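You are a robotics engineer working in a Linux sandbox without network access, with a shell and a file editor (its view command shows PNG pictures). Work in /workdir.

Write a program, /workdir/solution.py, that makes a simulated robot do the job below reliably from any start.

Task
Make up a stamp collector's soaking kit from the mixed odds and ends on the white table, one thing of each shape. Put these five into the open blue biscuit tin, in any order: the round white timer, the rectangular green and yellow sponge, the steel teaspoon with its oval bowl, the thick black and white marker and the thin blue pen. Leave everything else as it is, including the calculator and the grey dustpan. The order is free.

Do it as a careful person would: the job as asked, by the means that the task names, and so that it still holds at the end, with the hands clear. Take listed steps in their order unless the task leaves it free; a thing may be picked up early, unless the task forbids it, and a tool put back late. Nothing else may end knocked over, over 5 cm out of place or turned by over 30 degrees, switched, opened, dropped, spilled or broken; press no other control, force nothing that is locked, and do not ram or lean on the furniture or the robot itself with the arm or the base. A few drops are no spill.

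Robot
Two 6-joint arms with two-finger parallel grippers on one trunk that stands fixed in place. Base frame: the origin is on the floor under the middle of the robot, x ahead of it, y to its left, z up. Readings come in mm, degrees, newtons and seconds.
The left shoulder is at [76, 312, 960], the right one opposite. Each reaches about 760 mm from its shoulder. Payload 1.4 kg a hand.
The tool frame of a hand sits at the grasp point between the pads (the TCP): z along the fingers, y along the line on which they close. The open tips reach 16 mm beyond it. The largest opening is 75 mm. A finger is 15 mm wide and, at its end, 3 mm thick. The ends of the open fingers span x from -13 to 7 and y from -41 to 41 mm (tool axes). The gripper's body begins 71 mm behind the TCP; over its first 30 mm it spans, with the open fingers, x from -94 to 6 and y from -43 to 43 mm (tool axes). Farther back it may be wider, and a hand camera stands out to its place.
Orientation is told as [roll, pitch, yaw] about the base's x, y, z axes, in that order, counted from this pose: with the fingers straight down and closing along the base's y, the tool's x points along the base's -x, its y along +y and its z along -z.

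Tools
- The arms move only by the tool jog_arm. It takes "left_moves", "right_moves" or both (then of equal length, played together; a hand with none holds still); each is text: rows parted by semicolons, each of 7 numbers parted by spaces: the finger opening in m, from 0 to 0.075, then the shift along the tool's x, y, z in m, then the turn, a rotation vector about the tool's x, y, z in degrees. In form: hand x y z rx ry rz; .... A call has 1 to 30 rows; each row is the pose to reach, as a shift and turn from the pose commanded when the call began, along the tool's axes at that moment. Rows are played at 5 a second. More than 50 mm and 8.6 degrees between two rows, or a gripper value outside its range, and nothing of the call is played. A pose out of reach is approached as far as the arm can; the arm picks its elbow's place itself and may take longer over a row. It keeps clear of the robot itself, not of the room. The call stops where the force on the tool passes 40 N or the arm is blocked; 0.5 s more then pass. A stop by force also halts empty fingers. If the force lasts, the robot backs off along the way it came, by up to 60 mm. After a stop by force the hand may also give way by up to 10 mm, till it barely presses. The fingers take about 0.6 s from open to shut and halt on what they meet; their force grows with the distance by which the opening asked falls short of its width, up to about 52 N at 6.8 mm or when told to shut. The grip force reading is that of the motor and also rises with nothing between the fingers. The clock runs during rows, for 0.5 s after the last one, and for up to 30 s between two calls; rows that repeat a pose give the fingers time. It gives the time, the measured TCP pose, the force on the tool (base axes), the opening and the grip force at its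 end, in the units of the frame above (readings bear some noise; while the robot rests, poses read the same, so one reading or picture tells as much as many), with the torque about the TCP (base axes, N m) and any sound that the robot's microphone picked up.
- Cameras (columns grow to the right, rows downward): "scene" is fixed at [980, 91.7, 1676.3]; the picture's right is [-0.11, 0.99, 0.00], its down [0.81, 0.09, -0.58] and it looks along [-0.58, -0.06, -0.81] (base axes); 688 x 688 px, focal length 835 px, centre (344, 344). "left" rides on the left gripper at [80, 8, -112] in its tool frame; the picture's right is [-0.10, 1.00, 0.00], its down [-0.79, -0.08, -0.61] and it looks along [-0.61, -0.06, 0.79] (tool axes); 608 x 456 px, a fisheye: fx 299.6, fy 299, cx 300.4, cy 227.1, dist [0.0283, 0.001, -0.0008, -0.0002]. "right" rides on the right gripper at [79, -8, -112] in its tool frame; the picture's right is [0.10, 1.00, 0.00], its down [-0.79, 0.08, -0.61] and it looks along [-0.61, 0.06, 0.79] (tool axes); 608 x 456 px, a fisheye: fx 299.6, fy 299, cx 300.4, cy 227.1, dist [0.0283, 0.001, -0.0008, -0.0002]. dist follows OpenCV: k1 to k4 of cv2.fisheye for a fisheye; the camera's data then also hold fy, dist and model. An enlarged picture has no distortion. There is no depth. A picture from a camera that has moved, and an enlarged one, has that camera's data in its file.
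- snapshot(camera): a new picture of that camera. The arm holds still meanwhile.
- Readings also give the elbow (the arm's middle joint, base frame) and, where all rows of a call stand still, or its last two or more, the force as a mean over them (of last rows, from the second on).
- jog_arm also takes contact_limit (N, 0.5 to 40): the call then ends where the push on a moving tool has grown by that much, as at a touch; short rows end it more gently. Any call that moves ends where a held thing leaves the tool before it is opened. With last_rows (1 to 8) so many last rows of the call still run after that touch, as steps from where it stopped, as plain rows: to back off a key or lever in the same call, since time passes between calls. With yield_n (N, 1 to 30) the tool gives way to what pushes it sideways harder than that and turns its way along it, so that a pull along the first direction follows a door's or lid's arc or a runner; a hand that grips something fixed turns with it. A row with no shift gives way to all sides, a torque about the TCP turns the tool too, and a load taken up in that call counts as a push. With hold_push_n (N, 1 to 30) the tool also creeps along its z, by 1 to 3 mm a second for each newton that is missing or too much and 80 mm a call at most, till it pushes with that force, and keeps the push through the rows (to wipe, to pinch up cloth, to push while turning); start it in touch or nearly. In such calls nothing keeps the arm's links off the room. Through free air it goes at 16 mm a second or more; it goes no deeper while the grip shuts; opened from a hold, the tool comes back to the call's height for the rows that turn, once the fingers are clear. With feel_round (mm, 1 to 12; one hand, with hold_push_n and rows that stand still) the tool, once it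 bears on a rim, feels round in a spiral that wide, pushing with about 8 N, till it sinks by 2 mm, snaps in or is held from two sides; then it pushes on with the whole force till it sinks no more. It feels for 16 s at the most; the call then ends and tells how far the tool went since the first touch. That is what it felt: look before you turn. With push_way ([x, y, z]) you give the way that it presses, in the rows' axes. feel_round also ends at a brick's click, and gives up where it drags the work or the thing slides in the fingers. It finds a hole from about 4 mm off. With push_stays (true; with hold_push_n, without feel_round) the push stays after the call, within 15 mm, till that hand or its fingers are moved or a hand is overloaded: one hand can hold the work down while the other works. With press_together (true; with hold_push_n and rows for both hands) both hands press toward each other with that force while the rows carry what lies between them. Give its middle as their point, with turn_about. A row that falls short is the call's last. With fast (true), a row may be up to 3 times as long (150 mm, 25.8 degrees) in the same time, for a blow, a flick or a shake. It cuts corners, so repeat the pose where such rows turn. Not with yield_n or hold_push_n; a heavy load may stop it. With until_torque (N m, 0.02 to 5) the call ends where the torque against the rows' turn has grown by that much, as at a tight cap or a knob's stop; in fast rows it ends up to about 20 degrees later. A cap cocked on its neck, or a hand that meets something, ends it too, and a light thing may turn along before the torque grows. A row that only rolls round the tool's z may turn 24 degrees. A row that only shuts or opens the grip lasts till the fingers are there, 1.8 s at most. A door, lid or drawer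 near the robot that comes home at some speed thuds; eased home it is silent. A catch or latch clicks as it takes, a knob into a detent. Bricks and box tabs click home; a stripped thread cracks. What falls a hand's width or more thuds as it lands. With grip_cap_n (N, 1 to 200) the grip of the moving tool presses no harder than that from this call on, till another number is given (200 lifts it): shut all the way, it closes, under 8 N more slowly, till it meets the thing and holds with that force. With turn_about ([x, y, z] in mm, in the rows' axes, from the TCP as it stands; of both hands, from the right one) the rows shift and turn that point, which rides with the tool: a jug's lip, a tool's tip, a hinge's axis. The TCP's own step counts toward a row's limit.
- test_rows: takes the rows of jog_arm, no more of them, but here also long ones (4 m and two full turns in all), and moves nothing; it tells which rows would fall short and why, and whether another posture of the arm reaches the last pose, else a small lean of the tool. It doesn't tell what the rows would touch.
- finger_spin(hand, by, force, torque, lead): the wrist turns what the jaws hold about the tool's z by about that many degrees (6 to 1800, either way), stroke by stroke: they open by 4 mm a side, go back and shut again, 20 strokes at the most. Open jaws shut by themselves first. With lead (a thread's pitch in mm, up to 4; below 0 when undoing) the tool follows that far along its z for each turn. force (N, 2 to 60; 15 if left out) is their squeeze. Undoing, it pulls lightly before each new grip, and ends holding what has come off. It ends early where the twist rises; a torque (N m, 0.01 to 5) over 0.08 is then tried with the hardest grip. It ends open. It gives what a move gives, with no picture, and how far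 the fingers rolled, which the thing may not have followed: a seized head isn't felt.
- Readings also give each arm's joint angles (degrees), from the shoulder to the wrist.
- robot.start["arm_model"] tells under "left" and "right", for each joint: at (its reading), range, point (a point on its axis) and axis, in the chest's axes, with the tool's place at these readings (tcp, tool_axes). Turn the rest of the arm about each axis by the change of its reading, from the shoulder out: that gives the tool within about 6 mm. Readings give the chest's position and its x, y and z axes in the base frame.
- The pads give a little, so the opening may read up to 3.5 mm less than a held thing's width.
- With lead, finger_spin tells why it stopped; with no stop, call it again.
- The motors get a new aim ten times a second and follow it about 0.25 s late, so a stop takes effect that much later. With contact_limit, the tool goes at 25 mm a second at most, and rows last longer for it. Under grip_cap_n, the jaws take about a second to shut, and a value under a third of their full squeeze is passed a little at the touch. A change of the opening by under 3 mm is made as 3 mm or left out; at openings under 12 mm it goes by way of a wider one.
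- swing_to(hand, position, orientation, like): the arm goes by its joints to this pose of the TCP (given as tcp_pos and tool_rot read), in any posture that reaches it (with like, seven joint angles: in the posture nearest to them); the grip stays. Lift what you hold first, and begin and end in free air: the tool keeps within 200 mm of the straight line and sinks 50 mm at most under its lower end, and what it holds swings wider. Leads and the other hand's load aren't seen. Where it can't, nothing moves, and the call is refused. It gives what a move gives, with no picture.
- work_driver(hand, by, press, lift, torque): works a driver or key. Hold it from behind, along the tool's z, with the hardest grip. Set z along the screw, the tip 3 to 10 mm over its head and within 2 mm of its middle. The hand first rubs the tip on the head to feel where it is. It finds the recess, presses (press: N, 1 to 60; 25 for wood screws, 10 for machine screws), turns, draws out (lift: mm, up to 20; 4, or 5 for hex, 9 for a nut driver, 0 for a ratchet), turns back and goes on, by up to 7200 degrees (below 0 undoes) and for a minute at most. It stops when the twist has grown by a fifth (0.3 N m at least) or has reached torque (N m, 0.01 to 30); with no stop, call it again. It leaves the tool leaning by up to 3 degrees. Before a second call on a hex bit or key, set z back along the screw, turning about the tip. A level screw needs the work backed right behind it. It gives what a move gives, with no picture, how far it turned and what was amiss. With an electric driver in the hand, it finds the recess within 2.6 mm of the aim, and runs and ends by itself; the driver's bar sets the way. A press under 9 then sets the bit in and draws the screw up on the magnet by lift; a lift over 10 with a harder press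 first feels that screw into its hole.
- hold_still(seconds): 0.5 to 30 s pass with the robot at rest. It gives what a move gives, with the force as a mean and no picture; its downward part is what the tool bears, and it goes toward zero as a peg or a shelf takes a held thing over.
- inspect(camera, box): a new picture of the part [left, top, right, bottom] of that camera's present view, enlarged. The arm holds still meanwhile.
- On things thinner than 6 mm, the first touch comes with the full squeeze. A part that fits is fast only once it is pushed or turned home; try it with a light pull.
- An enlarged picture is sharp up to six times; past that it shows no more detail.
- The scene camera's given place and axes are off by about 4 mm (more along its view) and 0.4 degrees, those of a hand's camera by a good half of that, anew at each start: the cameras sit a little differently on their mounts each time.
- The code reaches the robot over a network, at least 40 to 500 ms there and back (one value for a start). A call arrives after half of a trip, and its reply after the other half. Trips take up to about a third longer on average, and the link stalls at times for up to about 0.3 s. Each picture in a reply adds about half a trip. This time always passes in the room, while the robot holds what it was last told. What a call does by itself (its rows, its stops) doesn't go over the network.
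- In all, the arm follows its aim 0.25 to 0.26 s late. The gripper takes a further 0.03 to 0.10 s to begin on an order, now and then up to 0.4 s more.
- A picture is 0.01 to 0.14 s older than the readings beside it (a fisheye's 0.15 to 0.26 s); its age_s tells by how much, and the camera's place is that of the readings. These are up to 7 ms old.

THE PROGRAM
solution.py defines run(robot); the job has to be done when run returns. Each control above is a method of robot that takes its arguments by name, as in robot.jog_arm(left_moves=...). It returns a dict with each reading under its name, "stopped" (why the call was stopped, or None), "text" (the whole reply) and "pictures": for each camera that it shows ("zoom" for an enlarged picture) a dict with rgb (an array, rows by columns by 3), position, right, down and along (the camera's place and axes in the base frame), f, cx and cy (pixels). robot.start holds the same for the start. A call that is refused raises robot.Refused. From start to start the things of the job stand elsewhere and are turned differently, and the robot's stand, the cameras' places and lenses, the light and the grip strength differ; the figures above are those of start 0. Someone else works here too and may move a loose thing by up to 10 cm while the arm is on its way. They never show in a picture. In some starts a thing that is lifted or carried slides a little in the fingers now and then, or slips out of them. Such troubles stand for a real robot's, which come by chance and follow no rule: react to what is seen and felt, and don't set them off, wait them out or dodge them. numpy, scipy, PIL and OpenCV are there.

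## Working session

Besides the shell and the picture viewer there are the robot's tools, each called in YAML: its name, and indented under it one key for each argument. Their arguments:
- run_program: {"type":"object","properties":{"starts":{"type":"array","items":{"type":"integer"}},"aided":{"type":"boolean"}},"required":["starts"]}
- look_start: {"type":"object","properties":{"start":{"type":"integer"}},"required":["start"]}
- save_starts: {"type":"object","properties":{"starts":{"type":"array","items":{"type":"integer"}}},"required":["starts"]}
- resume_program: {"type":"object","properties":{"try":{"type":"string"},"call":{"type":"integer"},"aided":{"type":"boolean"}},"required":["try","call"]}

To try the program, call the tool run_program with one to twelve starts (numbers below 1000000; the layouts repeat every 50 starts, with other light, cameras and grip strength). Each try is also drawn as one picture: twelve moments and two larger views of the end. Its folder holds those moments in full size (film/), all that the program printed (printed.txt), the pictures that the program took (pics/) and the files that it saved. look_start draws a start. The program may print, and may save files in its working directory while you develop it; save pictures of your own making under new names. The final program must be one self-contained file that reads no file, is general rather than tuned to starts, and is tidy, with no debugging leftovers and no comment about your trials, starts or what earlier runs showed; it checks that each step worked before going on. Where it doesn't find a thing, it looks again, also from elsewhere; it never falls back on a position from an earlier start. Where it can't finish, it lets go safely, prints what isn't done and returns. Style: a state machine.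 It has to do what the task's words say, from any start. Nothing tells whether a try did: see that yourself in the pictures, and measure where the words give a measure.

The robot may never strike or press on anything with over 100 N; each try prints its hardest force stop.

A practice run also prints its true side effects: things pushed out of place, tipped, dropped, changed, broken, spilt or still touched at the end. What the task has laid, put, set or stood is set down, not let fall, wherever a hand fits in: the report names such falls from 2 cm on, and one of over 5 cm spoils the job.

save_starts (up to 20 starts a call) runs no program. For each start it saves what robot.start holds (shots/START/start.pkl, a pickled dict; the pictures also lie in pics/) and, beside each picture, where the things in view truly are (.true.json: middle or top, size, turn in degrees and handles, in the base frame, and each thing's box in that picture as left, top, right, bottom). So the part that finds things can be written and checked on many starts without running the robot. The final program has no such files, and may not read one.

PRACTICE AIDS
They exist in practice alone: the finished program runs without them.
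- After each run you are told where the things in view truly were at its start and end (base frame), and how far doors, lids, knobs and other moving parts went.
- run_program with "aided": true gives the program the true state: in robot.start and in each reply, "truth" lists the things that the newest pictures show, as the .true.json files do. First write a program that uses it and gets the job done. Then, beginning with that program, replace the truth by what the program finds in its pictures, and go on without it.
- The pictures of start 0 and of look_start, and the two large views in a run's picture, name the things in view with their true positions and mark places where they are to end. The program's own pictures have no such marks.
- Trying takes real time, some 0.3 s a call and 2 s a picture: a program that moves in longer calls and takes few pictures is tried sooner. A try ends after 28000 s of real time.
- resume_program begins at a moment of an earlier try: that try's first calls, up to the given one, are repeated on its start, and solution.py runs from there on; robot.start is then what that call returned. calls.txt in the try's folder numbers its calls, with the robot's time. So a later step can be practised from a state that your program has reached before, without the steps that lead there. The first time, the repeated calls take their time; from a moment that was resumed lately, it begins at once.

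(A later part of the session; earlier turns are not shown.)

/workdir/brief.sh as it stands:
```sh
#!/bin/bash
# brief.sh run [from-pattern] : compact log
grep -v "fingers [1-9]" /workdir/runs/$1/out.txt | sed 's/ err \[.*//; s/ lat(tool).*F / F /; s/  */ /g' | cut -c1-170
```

run_program:
  starts: [205,320,370,420,305,355,259,263,207,214,219,173]
  aided: true

```text
start 205: the program ran to its end; ended at 524 s after 384 calls; force stops 0; side effects: none; picture: runs/042_start205/film.png
truly, at the start (base frame, mm): kitchen timer middle [590.0, 186.0, 771.0], turned -90.0 degrees; sponge middle [573.0, 81.0, 770.0]; marker pen middle [650.0, 126.0, 763.0], turned -90.0 degrees; teaspoon middle [463.0, -66.0, 757.0], turned 7.0 degrees; pen middle [528.0, -442.0, 755.0], turned 101.0 degrees
truly, at the end (base frame, mm): kitchen timer middle [680.0, -95.0, 803.0], turned -53.0 degrees; sponge middle [683.0, -91.0, 770.0]; marker pen middle [675.0, -148.0, 764.0], turned -161.0 degrees; teaspoon middle [687.0, -166.0, 761.0], turned 15.0 degrees; pen middle [675.0, -134.0, 758.0], turned -161.0 degrees
truly, parts that move: dial turns from 0 (shut) to 355 (open) degrees: 0 at the start, 0 to 0.2 on the way, 0.2 at the end
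aim, teaspoon: lost sight of it
aim, teaspoon: it has moved
aim, marker: it has moved
All five things are in the tin.

start 320: the program ran to its end; ended at 498 s after 327 calls; force stops 0; side effects: none; picture: runs/042_start320/film.png
truly, at the start (base frame, mm): kitchen timer middle [618.0, 230.0, 771.0], turned -90.0 degrees; sponge middle [601.0, 125.0, 770.0]; marker pen middle [678.0, 170.0, 763.0], turned -90.0 degrees; teaspoon middle [469.0, -99.0, 757.0], turned -59.0 degrees; pen middle [520.0, -268.0, 755.0], turned 13.0 degrees
truly, at the end (base frame, mm): kitchen timer middle [687.0, -79.0, 808.0], turned -84.0 degrees; sponge middle [703.0, -76.0, 775.0]; marker pen middle [725.0, -144.0, 764.0], turned -160.0 degrees; teaspoon middle [703.0, -124.0, 761.0], turned 18.0 degrees
truly, parts that move: dial turns from 0 (shut) to 355 (open) degrees: 0 at the start, 0 to 0 on the way, 0 at the end
All five things are in the tin.

start 370: the program ran to its end; ended at 432 s after 339 calls; force stops 1, the hardest at 40 N; side effects: none; picture: runs/042_start370/film.png
truly, at the start (base frame, mm): kitchen timer middle [618.0, 230.0, 771.0], turned -90.0 degrees; biscuit tin top [705.0, -91.0, 754.0], turned -96.0 degrees; sponge middle [601.0, 125.0, 770.0]; marker pen middle [678.0, 170.0, 763.0], turned -90.0 degrees; teaspoon middle [469.0, -99.0, 757.0], turned -59.0 degrees; pen middle [520.0, -268.0, 755.0], turned 13.0 degrees
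truly, at the end (base frame, mm): kitchen timer middle [684.0, -75.0, 805.0], turned -85.0 degrees; biscuit tin top [702.0, -89.0, 754.0], turned -97.0 degrees; sponge middle [702.0, -70.0, 773.0]; marker pen middle [723.0, -140.0, 763.0], turned -159.0 degrees; teaspoon middle [699.0, -123.0, 761.0], turned 17.0 degrees; pen middle [716.0, -104.0, 759.0], turned 20.0 degrees
truly, parts that move: dial turns from 0 (shut) to 355 (open) degrees: 0 at the start, 0 to 0 on the way, 0 at the end
grip, pen: the right arm was stopped: stopped in row 1 (right hand): the force on the tool passed its limit at 40 N (the readings are from after the stop); the commanded pose is now the measured one
All five things are in the tin.

start 420: the program ran to its end; ended at 589 s after 345 calls; force stops 0; side effects: none; picture: runs/042_start420/film.png
truly, at the start (base frame, mm): kitchen timer middle [618.0, 230.0, 771.0], turned -90.0 degrees; biscuit tin top [705.0, -91.0, 754.0], turned -96.0 degrees; sponge middle [601.0, 125.0, 770.0]; marker pen middle [678.0, 170.0, 763.0], turned -90.0 degrees; teaspoon middle [469.0, -99.0, 757.0], turned -59.0 degrees; pen middle [520.0, -268.0, 755.0], turned 13.0 degrees
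truly, at the end (base frame, mm): kitchen timer middle [679.0, -64.0, 803.0], turned -78.0 degrees; biscuit tin top [705.0, -91.0, 754.0], turned -96.0 degrees; sponge middle [697.0, -58.0, 770.0]; marker pen middle [728.0, -134.0, 763.0], turned 25.0 degrees; teaspoon middle [704.0, -118.0, 761.0], turned 25.0 degrees; pen middle [712.0, -97.0, 759.0], turned 29.0 degrees
truly, parts that move: dial turns from 0 (shut) to 355 (open) degrees: 0 at the start, 0 to 0 on the way, 0 at the end
aim, marker: lost sight of it
All five things are in the tin.

start 305: the program ran to its end; ended at 449 s after 375 calls; force stops 0; side effects: none; picture: runs/042_start305/film.png
truly, at the start (base frame, mm): kitchen timer middle [590.0, 186.0, 771.0], turned -90.0 degrees; biscuit tin top [683.0, -128.0, 754.0], turned 94.0 degrees; sponge middle [573.0, 81.0, 770.0]; marker pen middle [650.0, 126.0, 763.0], turned -90.0 degrees; teaspoon middle [463.0, -66.0, 757.0], turned 7.0 degrees; pen middle [528.0, -442.0, 755.0], turned 101.0 degrees
truly, at the end (base frame, mm): kitchen timer middle [676.0, -97.0, 803.0], turned -106.0 degrees; biscuit tin top [681.0, -124.0, 754.0], turned 93.0 degrees; sponge middle [668.0, -95.0, 770.0]; marker pen middle [697.0, -173.0, 762.0], turned 13.0 degrees; teaspoon middle [683.0, -157.0, 761.0], turned 19.0 degrees; pen middle [675.0, -134.0, 759.0], turned -165.0 degrees
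truly, parts that move: dial turns from 0 (shut) to 355 (open) degrees: 0 at the start, 0 to 0 on the way, 0 at the end
aim, marker: it has moved
aim, marker: lost sight of it
All five things are in the tin.

start 355: the program ran to its end; ended at 525 s after 341 calls; force stops 0; side effects: none; picture: runs/042_start355/film.png
truly, at the start (base frame, mm): kitchen timer middle [590.0, 186.0, 771.0], turned -90.0 degrees; biscuit tin top [683.0, -128.0, 754.0], turned 94.0 degrees; sponge middle [573.0, 81.0, 770.0]; marker pen middle [650.0, 126.0, 763.0], turned -90.0 degrees; teaspoon middle [463.0, -66.0, 757.0], turned 7.0 degrees; pen middle [528.0, -442.0, 755.0], turned 101.0 degrees
truly, at the end (base frame, mm): kitchen timer middle [683.0, -101.0, 803.0], turned -92.0 degrees; biscuit tin top [680.0, -130.0, 754.0], turned 94.0 degrees; sponge middle [665.0, -103.0, 770.0]; marker pen middle [688.0, -185.0, 764.0], turned -175.0 degrees; teaspoon middle [687.0, -168.0, 761.0], turned 13.0 degrees; pen middle [679.0, -151.0, 760.0], turned -163.0 degrees
truly, parts that move: dial turns from 0 (shut) to 355 (open) degrees: 0 at the start, 0 to 0.2 on the way, 0.1 at the end
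All five things are in the tin.

start 259: the program ran to its end; ended at 458 s after 339 calls; force stops 0; side effects: none; picture: runs/042_start259/film.png
truly, at the start (base frame, mm): kitchen timer middle [608.0, 230.0, 771.0], turned -90.0 degrees; biscuit tin top [668.0, -100.0, 754.0], turned -90.0 degrees; sponge middle [591.0, 125.0, 770.0]; marker pen middle [668.0, 170.0, 763.0], turned -90.0 degrees; teaspoon middle [519.0, -69.0, 757.0], turned 99.0 degrees; pen middle [526.0, -354.0, 755.0], turned 115.0 degrees
truly, at the end (base frame, mm): kitchen timer middle [665.0, -74.0, 806.0], turned -86.0 degrees; biscuit tin top [668.0, -100.0, 754.0], turned -90.0 degrees; sponge middle [661.0, -77.0, 773.0]; marker pen middle [696.0, -147.0, 762.0], turned 34.0 degrees; teaspoon middle [681.0, -133.0, 761.0], turned 39.0 degrees; pen middle [667.0, -113.0, 758.0], turned -147.0 degrees
truly, parts that move: dial turns from 0 (shut) to 355 (open) degrees: 0 at the start, 0 to 0 on the way, 0 at the end
All five things are in the tin.

start 263: the program ran to its end; ended at 508 s after 323 calls; force stops 0; side effects: none; picture: runs/042_start263/film.png
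truly, at the start (base frame, mm): kitchen timer middle [577.0, 180.0, 771.0], turned -90.0 degrees; biscuit tin top [667.0, -131.0, 754.0], turned -2.0 degrees; sponge middle [560.0, 75.0, 770.0]; marker pen middle [637.0, 120.0, 763.0], turned -90.0 degrees; teaspoon middle [417.0, -210.0, 757.0], turned -151.0 degrees; pen middle [539.0, -447.0, 755.0], turned 118.0 degrees; dial middle [577.0, 180.0, 802.0], turned to 0.0 degrees (shut 0.0, open 355.0); dustpan middle [655.0, 120.0, 782.0], turned 180.0 degrees
truly, at the end (base frame, mm): kitchen timer middle [648.0, -109.0, 803.0], turned -89.0 degrees; sponge middle [664.0, -102.0, 770.0]; marker pen middle [686.0, -180.0, 762.0], turned -161.0 degrees; teaspoon middle [678.0, -161.0, 761.0], turned -168.0 degrees; pen middle [665.0, -143.0, 759.0], turned -166.0 degrees
truly, parts that move: dial turns from 0 (shut) to 355 (open) degrees: 0 at the start, 0 to 0 on the way, 0 at the end
All five things are in the tin.

start 207: the program ran to its end; ended at 555 s after 417 calls; force stops 0; side effects: sponge was let fall 3 cm into its place; picture: runs/042_start207/film.png
truly, at the start (base frame, mm): kitchen timer middle [590.0, 182.0, 771.0], turned -90.0 degrees; biscuit tin top [650.0, -148.0, 754.0], turned -90.0 degrees; sponge middle [573.0, 77.0, 770.0]; marker pen middle [650.0, 122.0, 763.0], turned -90.0 degrees; teaspoon middle [468.0, -155.0, 757.0], turned -165.0 degrees; pen middle [625.0, -403.0, 755.0], turned -16.0 degrees
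truly, at the end (base frame, mm): kitchen timer middle [640.0, -126.0, 803.0], turned -107.0 degrees; biscuit tin top [648.0, -147.0, 754.0], turned -90.0 degrees; sponge middle [638.0, -125.0, 770.0]; marker pen middle [662.0, -200.0, 763.0], turned 19.0 degrees; teaspoon middle [654.0, -181.0, 761.0], turned -166.0 degrees; pen middle [650.0, -167.0, 759.0], turned 11.0 degrees
truly, parts that move: dial turns from 0 (shut) to 355 (open) degrees: 0 at the start, 0 to 0 on the way, 0 at the end
aim, marker: it has moved
aim, timer: the hand met something 10 mm early
aim, marker: lost sight of it
aim, marker: it has moved
All five things are in the tin.

start 214: the program ran to its end; ended at 453 s after 323 calls; force stops 0; side effects: none; picture: runs/042_start214/film.png
truly, at the start (base frame, mm): kitchen timer middle [590.0, 187.0, 771.0], turned -90.0 degrees; biscuit tin top [645.0, -122.0, 754.0], turned -172.0 degrees; sponge middle [573.0, 82.0, 770.0]; marker pen middle [650.0, 127.0, 763.0], turned -90.0 degrees; teaspoon middle [466.0, -265.0, 757.0], turned -87.0 degrees; pen middle [601.0, -404.0, 755.0], turned -29.0 degrees; biscuit tin middle [645.0, -122.0, 792.0], turned -172.0 degrees
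truly, at the end (base frame, mm): kitchen timer middle [638.0, -96.0, 803.0], turned -104.0 degrees; biscuit tin top [645.0, -123.0, 754.0], turned -172.0 degrees; sponge middle [635.0, -94.0, 770.0]; marker pen middle [647.0, -146.0, 763.0], turned -168.0 degrees; teaspoon middle [658.0, -167.0, 761.0], turned -160.0 degrees; pen middle [645.0, -133.0, 759.0], turned 11.0 degrees
truly, parts that move: dial turns from 0 (shut) to 355 (open) degrees: 0 at the start, 0 to 0 on the way, 0 at the end
All five things are in the tin.

start 219: the program ran to its end; ended at 498 s after 384 calls; force stops 0; side effects: none; picture: runs/042_start219/film.png
truly, at the start (base frame, mm): kitchen timer middle [610.0, 180.0, 771.0], turned -90.0 degrees; biscuit tin top [638.0, -125.0, 754.0], turned 1.0 degrees; sponge middle [593.0, 75.0, 770.0]; marker pen middle [670.0, 120.0, 763.0], turned -90.0 degrees; teaspoon middle [419.0, -231.0, 757.0], turned -163.0 degrees; pen middle [543.0, -390.0, 755.0], turned 78.0 degrees; dial middle [610.0, 180.0, 802.0], turned to 0.0 degrees (shut 0.0, open 355.0); biscuit tin middle [638.0, -125.0, 792.0], turned 1.0 degrees
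truly, at the end (base frame, mm): kitchen timer middle [645.0, -77.0, 806.0], turned -83.0 degrees; biscuit tin top [648.0, -105.0, 754.0], turned 2.0 degrees; sponge middle [634.0, -84.0, 774.0]; marker pen middle [664.0, -132.0, 764.0], turned 8.0 degrees; teaspoon middle [662.0, -151.0, 761.0], turned -163.0 degrees; pen middle [639.0, -115.0, 759.0], turned 13.0 degrees
truly, parts that move: dial turns from 0 (shut) to 355 (open) degrees: 0 at the start, 0 to 0 on the way, 0 at the end
approach, sponge: not where it was
aim, sponge: it has moved
All five things are in the tin.

start 173: the program ran to its end; ended at 518 s after 346 calls; force stops 0; side effects: none; picture: runs/042_start173/film.png
truly, at the start (base frame, mm): kitchen timer middle [590.0, 154.0, 771.0], turned -90.0 degrees; biscuit tin top [644.0, -164.0, 754.0], turned 12.0 degrees; sponge middle [573.0, 49.0, 770.0]; marker pen middle [650.0, 94.0, 763.0], turned -90.0 degrees; teaspoon middle [452.0, -242.0, 757.0], turned 96.0 degrees; pen middle [454.0, -459.0, 755.0], turned -23.0 degrees; biscuit tin middle [644.0, -164.0, 792.0], turned 12.0 degrees
truly, at the end (base frame, mm): kitchen timer middle [643.0, -131.0, 803.0], turned -101.0 degrees; biscuit tin top [643.0, -164.0, 754.0], turned 12.0 degrees; sponge middle [633.0, -133.0, 770.0]; marker pen middle [643.0, -198.0, 767.0], turned -175.0 degrees; teaspoon middle [653.0, -213.0, 761.0], turned -169.0 degrees; pen middle [647.0, -184.0, 758.0], turned 13.0 degrees
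truly, parts that move: dial turns from 0 (shut) to 355 (open) degrees: 0 at the start, 0 to 0 on the way, 0 at the end
All five things are in the tin.
```

```bash
cd /workdir; grep -c EXC runs/042_*/out.txt | tr '\n' ' '; echo; echo == 370; grep -B14 -A22 "STOP" runs/042_start370/out.txt | cut -c1-420
```

```text
runs/042_start173/out.txt:0 runs/042_start205/out.txt:0 runs/042_start207/out.txt:0 runs/042_start214/out.txt:0 runs/042_start219/out.txt:0 runs/042_start259/out.txt:0 runs/042_start263/out.txt:0 runs/042_start305/out.txt:0 runs/042_start320/out.txt:0 runs/042_start355/out.txt:0 runs/042_start370/out.txt:0 runs/042_start420/out.txt:0 
== 370
   fingers 18 -> 18.0 force 0.1 moved [-1.3  1.1 -0.8]
[36] VERIFY teaspoon
   fingers 75.0 -> 74.8 force 0.0 moved [ 0.1  0.6 -0.8]
   look#7 right +bisc0.72/0.8 +spon0.61/0.3 +mark0.61/1.0 +dust0.57/0.6 -teas0.19/0.6 err [-2.2  0.6  0.2 -1.4 -2.   0.8] TRUE tin [705.0, -91.0, 792.0]
   look#8 scene +bisc0.85/1.0 +spon0.93/1.0 +time0.97/1.0 +mark0.92/1.0 -pen0.28/1.0 +dust0.72/1.0 +teas0.76/0.9 err [-0.1 -0.3  0.1 -2.7 -1.5 -3.2] TRUE tin [705.0, -91.0, 792.0]
[41] CHOOSE teaspoon
   grip pen right cost 1.2 TIN xyz [ 506. -276.  765.] post [45.  9.  9.] slack 135 bank 0 open 34 standoff 0
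[41] APPROACH pen
   look#9 right +bisc0.87/0.8 +spon0.54/1.0 +time0.87/0.7 -mark0.13/0.3 +pen0.98/1.0 +dust0.65/0.6 err [-2.1 -0.3 -0.2  0.4 -2.3  2.4] TRUE tin [705.0, -91.0, 792.0]
[43] AIM pen
   lower 6/16 18/16 12/12 4/7 5/5 2/4 6/4 -> left -0.7 lat(tool) [ 1.4  0.1 -1.5] rot [-0.1  0.5  0.1] F [-1.4, -0.2, 2.7] at [ 505. -275.  784.]
   look#10 right +bisc0.79/0.7 +spon0.76/1.0 +time0.75/0.4 -mark0.00/0.0 +pen0.72/1.0 +dust0.70/0.6 err [-1.7 -0.4 -0.1  1.9 -3.3  3. ] TRUE tin [705.0, -91.0, 792.0]
[51] GRIP pen
   lower 5/8 5/6 4/4 4/4 0/4 0/4 -> left 0.8 lat(tool) [ 1.1 -0.4 -1.1] rot [ 0.2 -0.2  0.1] F [-9.9, -0.5, 14.8] at [ 506. -275.  766.]
   STOP stopped in row 1 (right hand): the force on the tool passed its limit at 40 N (the readings are from after the stop); the commanded pose is now the measured one | time_s: 78.9 left_tcp_pos: [261.7, 467.1, 1025.4] left_tool_rot: [0.7, 0.0, 0.1] left_force: [-0.1, 0.1, 0.0] left_mean force: [0.01, -0.02, -0.26] left_wrist_torque: [0.0, 0.01, -0.04] left_finger_gap: 75.0 left_finger_force: 0.1 left_joint angles:
!! grip, pen: the right arm was stopped: stopped in row 1 (right hand): the force on the tool passed its limit at 40 N (the readings are from after the stop); the commanded pose is now the measured one
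[58] RECOVER pen
   fingers 0.0 -> 9.0 force 32.2 moved [0.2 0.1 0.1]
   fingers 23 -> 23.0 force 0.1 moved [0. 0. 0.]
   fingers 75.0 -> 75.0 force 0.2 moved [0.2 0.1 0.6]
   reloc pen [ 525. -272.  750.] was None 0.97/0.6 
   look#11 right +bisc0.89/0.9 +spon0.61/1.0 +time0.93/0.7 +mark0.69/0.5 +dust0.67/0.7 +pen0.97/0.6 err [-2.  -0.7  0.3  2.1 -2.   1.2] TRUE tin [705.0, -91.0, 792.0]
[64] CHOOSE pen
   grip pen right cost 1.2 TIN xyz [ 507. -276.  765.] post [45.  8.  8.] slack 138 bank 0 open 34 standoff 0
[64] APPROACH pen
   look#12 right +bisc0.86/0.7 +spon0.55/1.0 +time0.91/0.7 -mark0.14/0.3 +pen0.98/1.0 +dust0.60/0.6 err [-2.1 -0.6  0.2  2.2 -2.1  3.3] TRUE tin [705.0, -91.0, 792.0]
[67] AIM pen
   lower 15/16 16/15 7/9 6/6 6/4 2/3 -> left 0.9 lat(tool) [ 0.3 -0.5 -0.3] rot [0.  0.2 0.1] F [-0.6, 0.2, 3.4] at [ 509. -276.  785.]
   look#13 right +bisc0.76/0.7 +spon0.77/1.0 +time0.83/0.4 -mark0.00/0.0 +pen0.77/1.0 +dust0.68/0.6 err [-1.7 -0.5  0.2  3.7 -2.7  3.4] TRUE tin [705.0, -91.0, 792.0]
[74] GRIP pen
   lower 8/8 4/5 4/4 2/4 0/4 -> left 1.2 lat(tool) [ 0.9  0.1 -1. ] rot [ 0.2  0.2 -0. ] F [-11.6, -1.0, 11.7] at [ 508. -275.  766.]
   fingers 0.0 -> 8.8 force 40.7 moved [ 5.7 -0.   0.1]
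[80] LIFT pen
   held [-0.   1.7 -0.   1.  -0.1  0.4] match 0.63 shown 0.53 n 9 gap 8.8
   look#14 right +bisc0.88/0.8 +spon0.56/1.0 +time0.88/0.7 -mark0.10/0.3 +dust0.64/0.6 err [-2.1 -0.1  0.2  3.  -3.6  3. ] TRUE tin [705.0, -91.0, 792.0]
[83] CARRY pen
   held [0.  0.4 0.1 0.4 0.  0.1] match 0.61 shown 0.56 n 9 gap 8.8
```

```bash
cd /workdir && echo == 207; ./brief.sh 042_start207 | sed -n '/grip sponge right/,/grip marker right/p' | cut -c1-150; echo == 219; grep -o "look#[0-9]* [a-z]*\|TRUE tin.*\|^\[.*" runs/042_start219/out.txt | paste -sd' ' | sed 's/TRUE tin //g; s/\.0//g; s/, 792//g' | fold -w 220
```

```text
== 207
 grip sponge right cost 0.9 TIN xyz [484. -65. 773.] post [ 21. -35. -56.] slack 93 bank -0 open 75 standoff 0
[134] APPROACH sponge
 look#22 right +bisc0.84/0.7 +spon0.87/1.0 +time0.77/0.5 +mark0.67/0.9 +dust0.45/0.7
[136] AIM sponge
 lower -0/0 5/8 5/6 6/4 -0/4 4/4 -> left -0.2 F [-2.0, -1.1, 1.5] at [485. -66. 806.]
 look#23 right +bisc0.98/0.6 +spon0.73/1.0 +time0.95/0.3 +mark0.59/0.8 +dust0.48/0.6
[143] GRIP sponge
 lower 13/13 9/8 4/4 5/4 4/2 -> left -2.0 F [-2.9, -2.0, 0.4] at [484. -65. 771.]
 fingers 0.0 -> 53.0 force 5.6 moved [0.8 0.7 0.1]
[149] LIFT sponge
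 held [-0.1 0.4 -0.2 -2. -0.2 0.3] match 0.72 shown 0.82 n 11 gap 53.0
 look#24 right +bisc0.79/0.3 +time0.86/0.3 +mark0.64/0.9 +dust0.43/0.7
[152] CARRY sponge
 held [ 0.5 13.3 -0.6 10.1 0.1 6.8] match 0.68 shown 0.82 n 11 gap 53.0
 look#25 right +bisc0.70/0.6 +time0.98/0.6 +mark0.60/1.0 -dust0.38/0.3
 place cost 2.7 fall 12 [ 2. 26. 0.] xyz [ 628. -133. 798.] post [54. 9. -9.] slack 92
[157] SET_DOWN sponge
 lower 13/0 -2/6 -0/7 9/7 8/4 -> left 0.4 F [-2.3, -0.8, 1.0] at [ 625. -135. 798.]
[163] SHED sponge
 hangs False lift 51 at z 754 0.39/0.1 0.00/0.6 0.36/0.1 0.00/0.6 0.35/0.2 0.00/0.6 0.35/0.2 0.00/0.6 TRUE [638.0, -125.0, 770.0]
[166] VERIFY sponge
 look#26 right +bisc0.85/0.7 +time0.71/0.7 +mark0.63/1.0 -dust0.31/0.4
 look#27 scene +bisc0.91/1.0 +spon0.91/0.7 +time0.99/1.0 +mark0.89/1.0 +pen0.93/0.8 +dust0.55/1.0 -teas0.14/0.6 -spon*0.23/1.0 -spon*0.12/1.0
[170] CHOOSE sponge
 grip marker left cost 3.6 RELAY xyz [641. 118. 773.] post [ 28. 7. -70.] slack 23 bank 28 open 38 standoff 0
[172] APPROACH marker
 look#28 left +bisc0.64/0.2 +time1.00/1.0 +mark0.98/1.0 +dust0.86/0.7
[175] AIM marker
 lower 23/16 4/13 18/11 0/4 6/4 6/4 -> left -0.7 F [5.7, -3.9, 0.0] at [643. 117. 799.]
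 reloc marker [670. 165. 755.] was [647. 116. 750.] 0.96/0.7 
 look#29 left +time1.00/1.0 +mark0.96/0.7 +dust0.87/0.5
!! aim, marker: it has moved
[182] RECOVER marker
 look#30 left +bisc0.88/0.4 +time1.00/1.0 +mark0.91/0.8 +dust0.88/0.8
[188] CHOOSE marker
 grip timer left cost 0.0 RELAY xyz [583. 177. 776.] post [22. 0. -0.] slack 36 bank 0 open 75 standoff 0
[188] APPROACH timer
 look#31 left +bisc0.87/0.8 +time0.94/1.0 +mark0.62/0.8 +dust0.76/0.8
[190] AIM timer
 lower 8/8 5/4 1/4 0/4 0/4 -0/4 -4/-10 -> left 9.7 F [-12.9, 3.3, -0.2] at [584. 178. 850.]
!! aim, timer: the hand met something 10 mm early
[197] RECOVER timer
 look#32 left +bisc0.88/0.9 +time0.95/1.0 +mark0.77/0.9 +dust0.77/0.8
[202] CHOOSE timer
 grip timer left cost 0.0 RELAY xyz [583. 178. 776.] post [22. 0. -0.] slack 44 bank 0 open 75 standoff 0
[202] APPROACH timer
 look#33 left +bisc0.88/0.9 +time0.96/1.0 +mark0.68/0.8 +dust0.76/0.8
[204] AIM timer
 lower 12/14 12/9 3/4 4/4 0/4 4/4 -> left -0.9 F [1.0, 0.1, 2.0] at [582. 178. 839.]
 look#34 left +bisc0.83/0.7 +time0.90/1.0 +mark0.59/0.5 +dust0.76/0.8
[211] GRIP timer
 lower 14/16 16/16 14/13 11/7 1/4 6/4 -> left 0.4 F [-5.1, -0.1, 1.5] at [581. 178. 777.]
 fingers 0.0 -> 61.3 force 26.6 moved [ 1.3 -0.7 0.5]
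[218] LIFT timer
 held [ 0.4 -2.5 -0.3 -0.7 0.1 1.1] match 0.86 shown 0.63 n 7 gap 61.3
 look#35 left +bisc0.88/0.9 +mark0.80/0.3 +dust0.99/0.4
[221] CARRY timer
 held [0. 0. 0. 0. 0. 0.] match 0.64 shown 0.65 n 7 gap 61.3
 look#36 left +mark0.59/1.0 +dust0.71/0.6
 place cost 1.3 fall 0 RELAY xyz [461. -54. 774.] post [17. 10. 29.] slack 31
[224] SET_DOWN timer
 lower 17/16 10/11 8/7 4/4 3/4 0/4 0/4 -> left 2.2 F [-4.1, 3.0, 1.7] at [461. -55. 776.]
[233] VERIFY timer
 look#37 left +bisc0.92/0.3 +time0.78/1.0 +mark0.63/1.0 +dust0.80/0.5
[237] CHOOSE timer
 grip marker left cost 6.5 RELAY xyz [666. 168. 773.] post [ 29. -30. -80.] slack 23 bank 24 open 22 standoff 0
[237] APPROACH marker
 look#38 left +bisc0.62/0.9 +time0.96/0.2 +mark0.64/0.9 +dust0.73/0.8
[241] AIM marker
 lower 31/16 5/8 4/6 -0/5 2/5 5/4 2/4 5/4 -> left -1.1 F [1.6, -0.2, 1.7] at [666. 169. 799.]
 look#39 left +time0.99/0.4 -mark0.39/1.0 +dust0.65/0.8
!! aim, marker: lost sight of it
[250] RECOVER marker
 look#40 left +bisc0.69/0.8 +time0.96/0.7 +mark0.90/0.7 +dust0.65/0.8
[256] CHOOSE marker
 grip marker left cost 7.0 RELAY xyz [665. 166. 774.] post [ 31. -8. -76.] slack 28 bank 28 open 29 standoff 32
[256] APPROACH marker
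 look#41 left +bisc0.51/0.4 +mark0.83/1.0 +dust0.55/0.9
[259] AIM marker
 lower -17/0 12/16 17/16 19/16 16/14 10/8 0/4 5/4 1/4 5/3 -> left -1.9 F [1.6, -0.4, 0.7] at [664. 166. 799.]
 look#42 left +time0.83/0.5 +mark0.66/0.8 -dust0.49/0.8
 look#43 left +time1.00/0.5 +mark0.60/0.8 -dust0.46/0.8
[272] GRIP marker
 lower 8/7 3/4 -1/4 -1/4 5/4 3/4 3/4 -0/2 1/2 -> left -3.1 F [-4.9, 0.8, 2.2] at [667. 168. 770.]
 fingers 0.0 -> 15.8 force 26.8 moved [ 0.2 -1.4 0.7]
[282] LIFT marker
 held [0. 2.6 0.1 4. 0.6 2.6] match 0.96 shown 0.68 n 9 gap 15.8
 look#44 left +time0.63/0.6 +dust0.63/0.7
[285] CARRY marker
 held [0. 0. 0. 0. 0. 0.] match 0.60 shown 0.66 n 9 gap 15.8
 look#45 left +dust0.65/0.6
 place cost 5.5 fall 0 RELAY xyz [440. 113. 770.] post [ -3. 18. 100.] slack 52
[290] SET_DOWN marker
 lower 13/0 5/7 1/6 1/5 4/5 1/4 0/4 3/4 0/4 0/4 -> left 3.3 F [0.8, -0.6, 9.2] at [440. 113. 774.]
[302] VERIFY marker
 look#46 left +mark0.95/1.0 +dust0.75/0.7
[306] CHOOSE marker
 grip marker right cost 0.7 TIN xyz [435. 109. 766.] post [37. 17. 22.] slack 68 bank 0 open 38 standoff 0
== 219
[0] SURVEY teaspoon look#0 scene look#1 right [638, -125] look#2 left [638, -125] [1] CHOOSE teaspoon [1] APPROACH teaspoon look#3 right [638, -125] [4] AIM teaspoon look#4 right [638, -125] [7] GRIP teaspoon [16] LIFT t
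easpoon look#5 right [638, -125] [19] CARRY teaspoon look#6 right [638, -125] [23] SET_DOWN teaspoon [35] VERIFY teaspoon look#7 right [638, -121] [39] CHOOSE teaspoon [39] APPROACH pen look#8 right [638, -121] look#9 ri
ght [638, -121] look#10 right [638, -121] [45] AIM pen look#11 right [638, -121] [53] GRIP pen [60] LIFT pen look#12 right [638, -121] [63] CARRY pen look#13 right [648, -105] look#14 right [648, -105] [69] SET_DOWN pen 
[82] VERIFY pen look#15 right [648, -105] [86] CHOOSE pen [87] APPROACH sponge look#16 left [648, -105] [89] RECOVER sponge look#17 left [648, -105] [96] CHOOSE sponge [96] APPROACH sponge look#18 left [648, -105] [99] A
IM sponge look#19 left [648, -105] [102] GRIP sponge [111] LIFT sponge look#20 left [648, -105] [113] CARRY sponge look#21 left [648, -105] [116] SET_DOWN sponge [128] SHED sponge [131] VERIFY sponge look#22 left [648, -
105] [134] CHOOSE sponge [135] APPROACH sponge look#23 right [648, -105] look#24 right [648, -105] [140] AIM sponge look#25 right [648, -105] look#26 right [648, -105] look#27 right [648, -105] [151] RECOVER sponge look#
28 right [648, -105] [157] CHOOSE sponge [157] APPROACH sponge look#29 right [648, -105] [159] AIM sponge look#30 right [648, -105] look#31 right [648, -105] [170] GRIP sponge [176] LIFT sponge look#32 right [648, -105] 
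[179] CARRY sponge look#33 right [648, -105] [184] SET_DOWN sponge [201] SHED sponge [204] VERIFY sponge look#34 right [648, -105] [208] CHOOSE sponge [209] APPROACH marker look#35 left [648, -105] [211] AIM marker look#
36 left [648, -105] [223] GRIP marker [234] LIFT marker look#37 left [648, -105] [237] CARRY marker look#38 left [648, -105] [242] SET_DOWN marker [254] VERIFY marker look#39 left [648, -105] [258] CHOOSE marker [260] AP
PROACH marker look#40 right [648, -105] [262] AIM marker look#41 right [648, -105] [268] GRIP marker [277] LIFT marker look#42 right [648, -105] [280] CARRY marker look#43 right [648, -105] [285] SET_DOWN marker [297] VE
RIFY marker look#44 right [648, -105] [301] CHOOSE marker [302] APPROACH timer look#45 left [648, -105] [305] AIM timer look#46 left [648, -105] look#47 left [648, -105] [309] GRIP timer [318] LIFT timer look#48 left [64
8, -105] [321] CARRY timer look#49 left [648, -105] [325] SET_DOWN timer [335] VERIFY timer look#50 left [648, -105] [339] CHOOSE timer [341] APPROACH timer look#51 right [648, -105] [343] AIM timer look#52 right [648, -
105] [349] GRIP timer [357] LIFT timer look#53 right [648, -105] [360] CARRY timer look#54 right [648, -105] [363] SET_DOWN timer [375] VERIFY timer look#55 right [648, -105] [379] CHOOSE timer [379] INSPECT timer look#5
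6 right [648, -105] look#57 scene [648, -105] [384] REPORT timer
```

```bash
cd /workdir && ls && wc -l src/*.py && cat build.sh && cat src/g_arm.py
```

```text
ba.pkl
ba.py
brief.sh
build.sh
cal2.py
crop.py
debug.py
dev0.py
errs.pkl
errs.py
exp_cling.py
exp_creep.py
fing.py
fing2.py
fing3.py
geo.py
geo2.py
handerr.py
lib.py
mk_resume.py
mont.py
p.py
p_h.py
p_tidy.py
patch.py
pics
replay.py
runs
shots
solution.py
src
src_bak_029
src_bak_032
src_bak_034
src_v1
src_v2
src_v3
start0
stat_aim.py
stat_app.py
stat_edge.py
stat_held.py
stat_roll.py
t.py
t1.py
t2.py
t3.py
t_corner.py
t_edge.py
t_flip.py
t_pen.py
t_pl.py
t_snag.py
t_sweep.py
tab.py
test_false.py
test_held.py
test_held2.py
test_held3.py
test_plan.py
test_scene.py
test_spoon.py
test_world.py
truecam.py
v1.py
v2.py
v3.py
v4.py
x_stop.py
x_stop2.py
z1.py
z2.py
   92 src/a_geom.py
   83 src/b_shapes.py
  253 src/c_vision.py
   99 src/d_body.py
  305 src/e_world.py
  248 src/f_plan.py
  193 src/g_arm.py
  350 src/h_job.py
 1623 total
#!/bin/bash
cd /workdir
python3 - "$1" <<'PY'
import glob, sys, ast
text = "\n\n\n".join(open(f).read().strip("\n") for f in sorted(glob.glob("src/[a-z]_*.py"))) + "\n"
if sys.argv[1] != "final":
    text += open("debug.py").read()
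ast.parse(text)
open("solution.py", "w").write(text)
PY
# ---------------------------------------------------------------- moving an arm

PARKED = {"left": np.array([40.0, 300, 230, 10, 0, 0]), "right": np.array([-40.0, 300, 230, 10, 0, 0])}
ROWS_PER_CALL = 24
UNSEEN_CLUTTER = 25.0
STICKING = 26.0    # the most that joint friction swallows of a move
LIGHT_TOUCH = 5.0  # how far the command may lie beyond what the hand touches
HELD_SPREAD = np.array([1.0, 4, 1.5, 1.5, 1, 1.5])
SWINGS = (-10, 10, -20, 20, -32, 32, -45, 45)


class Trouble(Exception):
    """A step didn't work."""


class Arm:
    """One arm with its gripper and camera. Moves are counted from where it is read to be, so its lag cancels."""

    def __init__(self, robot, side, world):
        self.robot, self.side, self.world = robot, side, world
        self.opening = FULL_OPENING
        self.load, self.held = None, None  # the form of the thing in the hand, and its pose in tool axes
        self.parked = side == "left"
        self.note(robot.start)
        view = View(robot.start["pictures"][side])
        self.told_mount = inverse(self.reading) @ view.camera
        self.mount = shifted(self.told_mount, -finger_offset(view.seen_from(self.told_mount), self.gap))

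    def note(self, reply):
        self.reading = pose(turn("xyz", reply[f"{self.side}_tool_rot"]) @ FINGERS_DOWN, reply[f"{self.side}_tcp_pos"])
        self.gap = reply[f"{self.side}_finger_gap"]

    @property
    def tool(self):
        return self.world.corrected(self.side, self.reading)

    @property
    def tips(self):
        return apply(self.tool, fingertips(self.gap))

    def points(self):
        """Points on the hand and on what it holds, with room for that to slide down, in tool axes."""
        hand = hand_points(max(self.gap, self.opening))
        if not self.load:
            return hand
        return np.vstack([hand, apply(self.held, underside(self.load) - self.load.size[2] / 4 * UP)])

    # -- seeing

    def shot(self, box=None, white=None, picture=None):
        """A picture in tool axes, with the hand masked out. The pose of the held thing is measured in it."""
        view = View(picture or take_picture(self.robot, self.side, box), white)
        self.reading = view.camera @ inverse(self.told_mount)
        view = view.seen_from(self.mount)
        for part in hand_bodies(self.gap):
            view.block(part)
        if self.load:
            self.find_load(view)
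            view.block(self.load.points(self.held))
        return Shot(self.side, view, self.reading, self.mount, self.shot)

    def look(self, on_table=(), in_tin=(), picture=None):
        return self.world.observe(self.shot(picture=picture), on_table, in_tin)

    def find_load(self, view):
        """Measures how the held thing lies. It may have slid down, or swung about the pads."""
        about_pads, unmoved = shifted(self.held, -PAD), shifted(np.eye(4), PAD)
        shape = self.load.moved(about_pads)
        guesses = [shifted(unmoved, -slide * self.held[:3, 2]) for slide in range(7, shape.size[2] - 15, 7)]
        guesses += [pose(turn("y", swing), PAD) for swing in SWINGS if shape.period]
        still, *moved = (fit(view, shape, guess, HELD_SPREAD) for guess in (unmoved, *guesses))
        best = max(moved, key=lambda sighting: sighting.merit)
        best = best if best.merit > still.merit + 0.1 else still
        if best.beats(shape.sure):
            self.held = best.pose @ about_pads

    # -- moving

    def play(self, path, **options):
        """Plays a chain of readings that begins with the present one."""
        self.parked = False
        for first in range(0, len(path) - 1, ROWS_PER_CALL):
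            steps = inverse(path[first]) @ path[first + 1:first + 1 + ROWS_PER_CALL]
            rows = np.c_[np.full(len(steps), self.opening / 1000), steps[:, :3, 3] / 1000,
                         Rotation.from_matrix(steps[:, :3, :3]).as_rotvec(degrees=True)]
            text = ";".join(" ".join(f"{value:.5f}" for value in row) for row in rows)
            reply = self.robot.jog_arm(**{f"{self.side}_moves": text}, **options)
            self.note(reply)
            if reply["stopped"]:
                raise Trouble(f"the {self.side} arm was stopped: {reply['stopped']}")

    def follow(self, postures, step):
        """Goes through postures in rows of about a step's length, drawing in those that are out of reach."""
        for _ in range(3):
            beyond = np.clip(3 - slack(self.side, tool_in(self.side, postures)), 0, 15)
            postures[:, 1] -= beyond * (postures[:, 1] > 350)
        postures = np.vstack([posture(self.side, self.reading), postures])
        tools = tool_in(self.side, postures)
        turns = np.degrees(Rotation.from_matrix((inverse(tools[:-1]) @ tools[1:])[:, :3, :3]).magnitude())
        turns = np.maximum(turns, abs(np.diff(postures[:, [0, 3, 4, 5]], axis=0)).max(1))
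        lengths = np.linalg.norm(np.diff(tools[:, :3, 3], axis=0), axis=1)
        run = np.r_[0, np.cumsum(np.maximum(lengths / step, turns / 6.5) + 1e-6)]
        rows = np.linspace(0, run[-1], int(run[-1]) + 2)
        self.play(tool_in(self.side, np.stack([np.interp(rows, run, column) for column in postures.T], 1)))
        self.world.loosen(self.side, ERROR_PER_ROW * np.sqrt(run[-1] * step / 30))

    def posture_for(self, tool):
        return posture(self.side, self.world.as_read(self.side, tool))

    def glide(self, tool, step=20.0):
        self.follow(self.posture_for(tool)[None], step)

    def rise(self, height):
        """Straight up until the TCP is at a height."""
        goal = shifted(self.tool, (height - self.tool[2, 3]) * UP)
        for _ in range(4):
            if self.tool[2, 3] < height - 6:
                self.glide(goal)

    def travel(self, goal):
        """Goes to a pose, over all that lies between."""
        relief = Relief(self.world, (self.tool[:3, 3] + goal[:3, 3]) / 2, 600.0, 3.0)
        postures = np.linspace(posture(self.side, self.reading), self.posture_for(goal), 25)
        points = apply(self.world.corrected(self.side, tool_in(self.side, postures)), self.points())
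        ground = TABLE + UNSEEN_CLUTTER * (np.linalg.norm(goal[:2, 3] - self.tool[:2, 3]) > 70)
        lifts = np.maximum(np.maximum(relief.heights(points, 18), ground) + 22 - points[..., 2], 0).max(-1)
        lifts = np.max([np.pad(lifts, 2)[i:i + len(lifts)] for i in range(5)], axis=0)
        self.rise(self.tool[2, 3] + lifts[0])
        postures[:, 2] += lifts
        postures[0] = posture(self.side, self.reading)
        self.follow(postures[1:], 28.0 if self.load else 38.0)
        for _ in range(3):
            miss = twist_between(self.tool, goal)
            if np.linalg.norm(miss[3:]) > 9 or np.linalg.norm(miss[:3]) > 3:
                self.glide(goal)

    def hover_over(self, tool, clearance):
        """The pose above another from which the hand can come straight down to it."""
        relief = Relief(self.world, tool[:3, 3], 300.0, 2.0)
        points = apply(tool, self.points())
        lift = (np.maximum(relief.heights(points, 22), TABLE) - points[..., 2]).max()
        return shifted(tool, (max(lift, 0.0) + clearance) * UP)

    def lower(self, goal, overrun, up=UP):
        """Comes down in steps to a pose, and by overrun beyond it, until it touches. Gives the height that is left."""
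        def height():
            return (self.tool - goal)[:3, 3] @ up

        start, missing = height(), 0.0
        if np.linalg.norm((self.tool - goal)[:3, 3] - start * up) > 5:
            self.glide(shifted(goal, start * up))
            start = height()
        for _ in range(24):
            before = height()
            if before < 1.0 - overrun:
                break
            step = min(max(before / 2.5, 4.0), 16.0, max(before + overrun, 2.0))
            self.glide(shifted(goal, (before - step) * up), 10.0)
            gained = before - height()
            missing = missing + step - max(gained, 0.0) if gained < 0.5 * step else 0.0
            moving = start - height() > 4.0
            if missing > (np.clip(2 * before, LIGHT_TOUCH, STICKING) if moving else STICKING):
                break
        if missing > 2 * LIGHT_TOUCH:
            self.glide(shifted(self.tool, (missing - LIGHT_TOUCH) * up))
        return height()

    def holds(self, form):
        least, most = HANDLING[form].gaps
        return least < self.gap < most

    def set_fingers(self, opening, **options):
        self.opening = opening
        self.play(np.array([self.reading] * 3), **options)

    def let_go(self, form):
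        """Opens the fingers no wider than is needed."""
        self.load = None
        self.set_fingers(min(max(HANDLING[form].release, self.gap + 10, self.opening), FULL_OPENING))

    def ease_up(self, height):
        """Rises, slowly at first so that nothing comes along."""
        self.glide(shifted(self.tool, np.clip(height - self.tool[2, 3], 0, 40) * UP), 7.0)
        self.rise(height)

    def withdraw(self, height):
        self.ease_up(height)
        self.set_fingers(FULL_OPENING)

    def park(self):
        if not self.parked:
            self.travel(self.world.corrected(self.side, tool_in(self.side, PARKED[self.side])))
            self.parked = True
```

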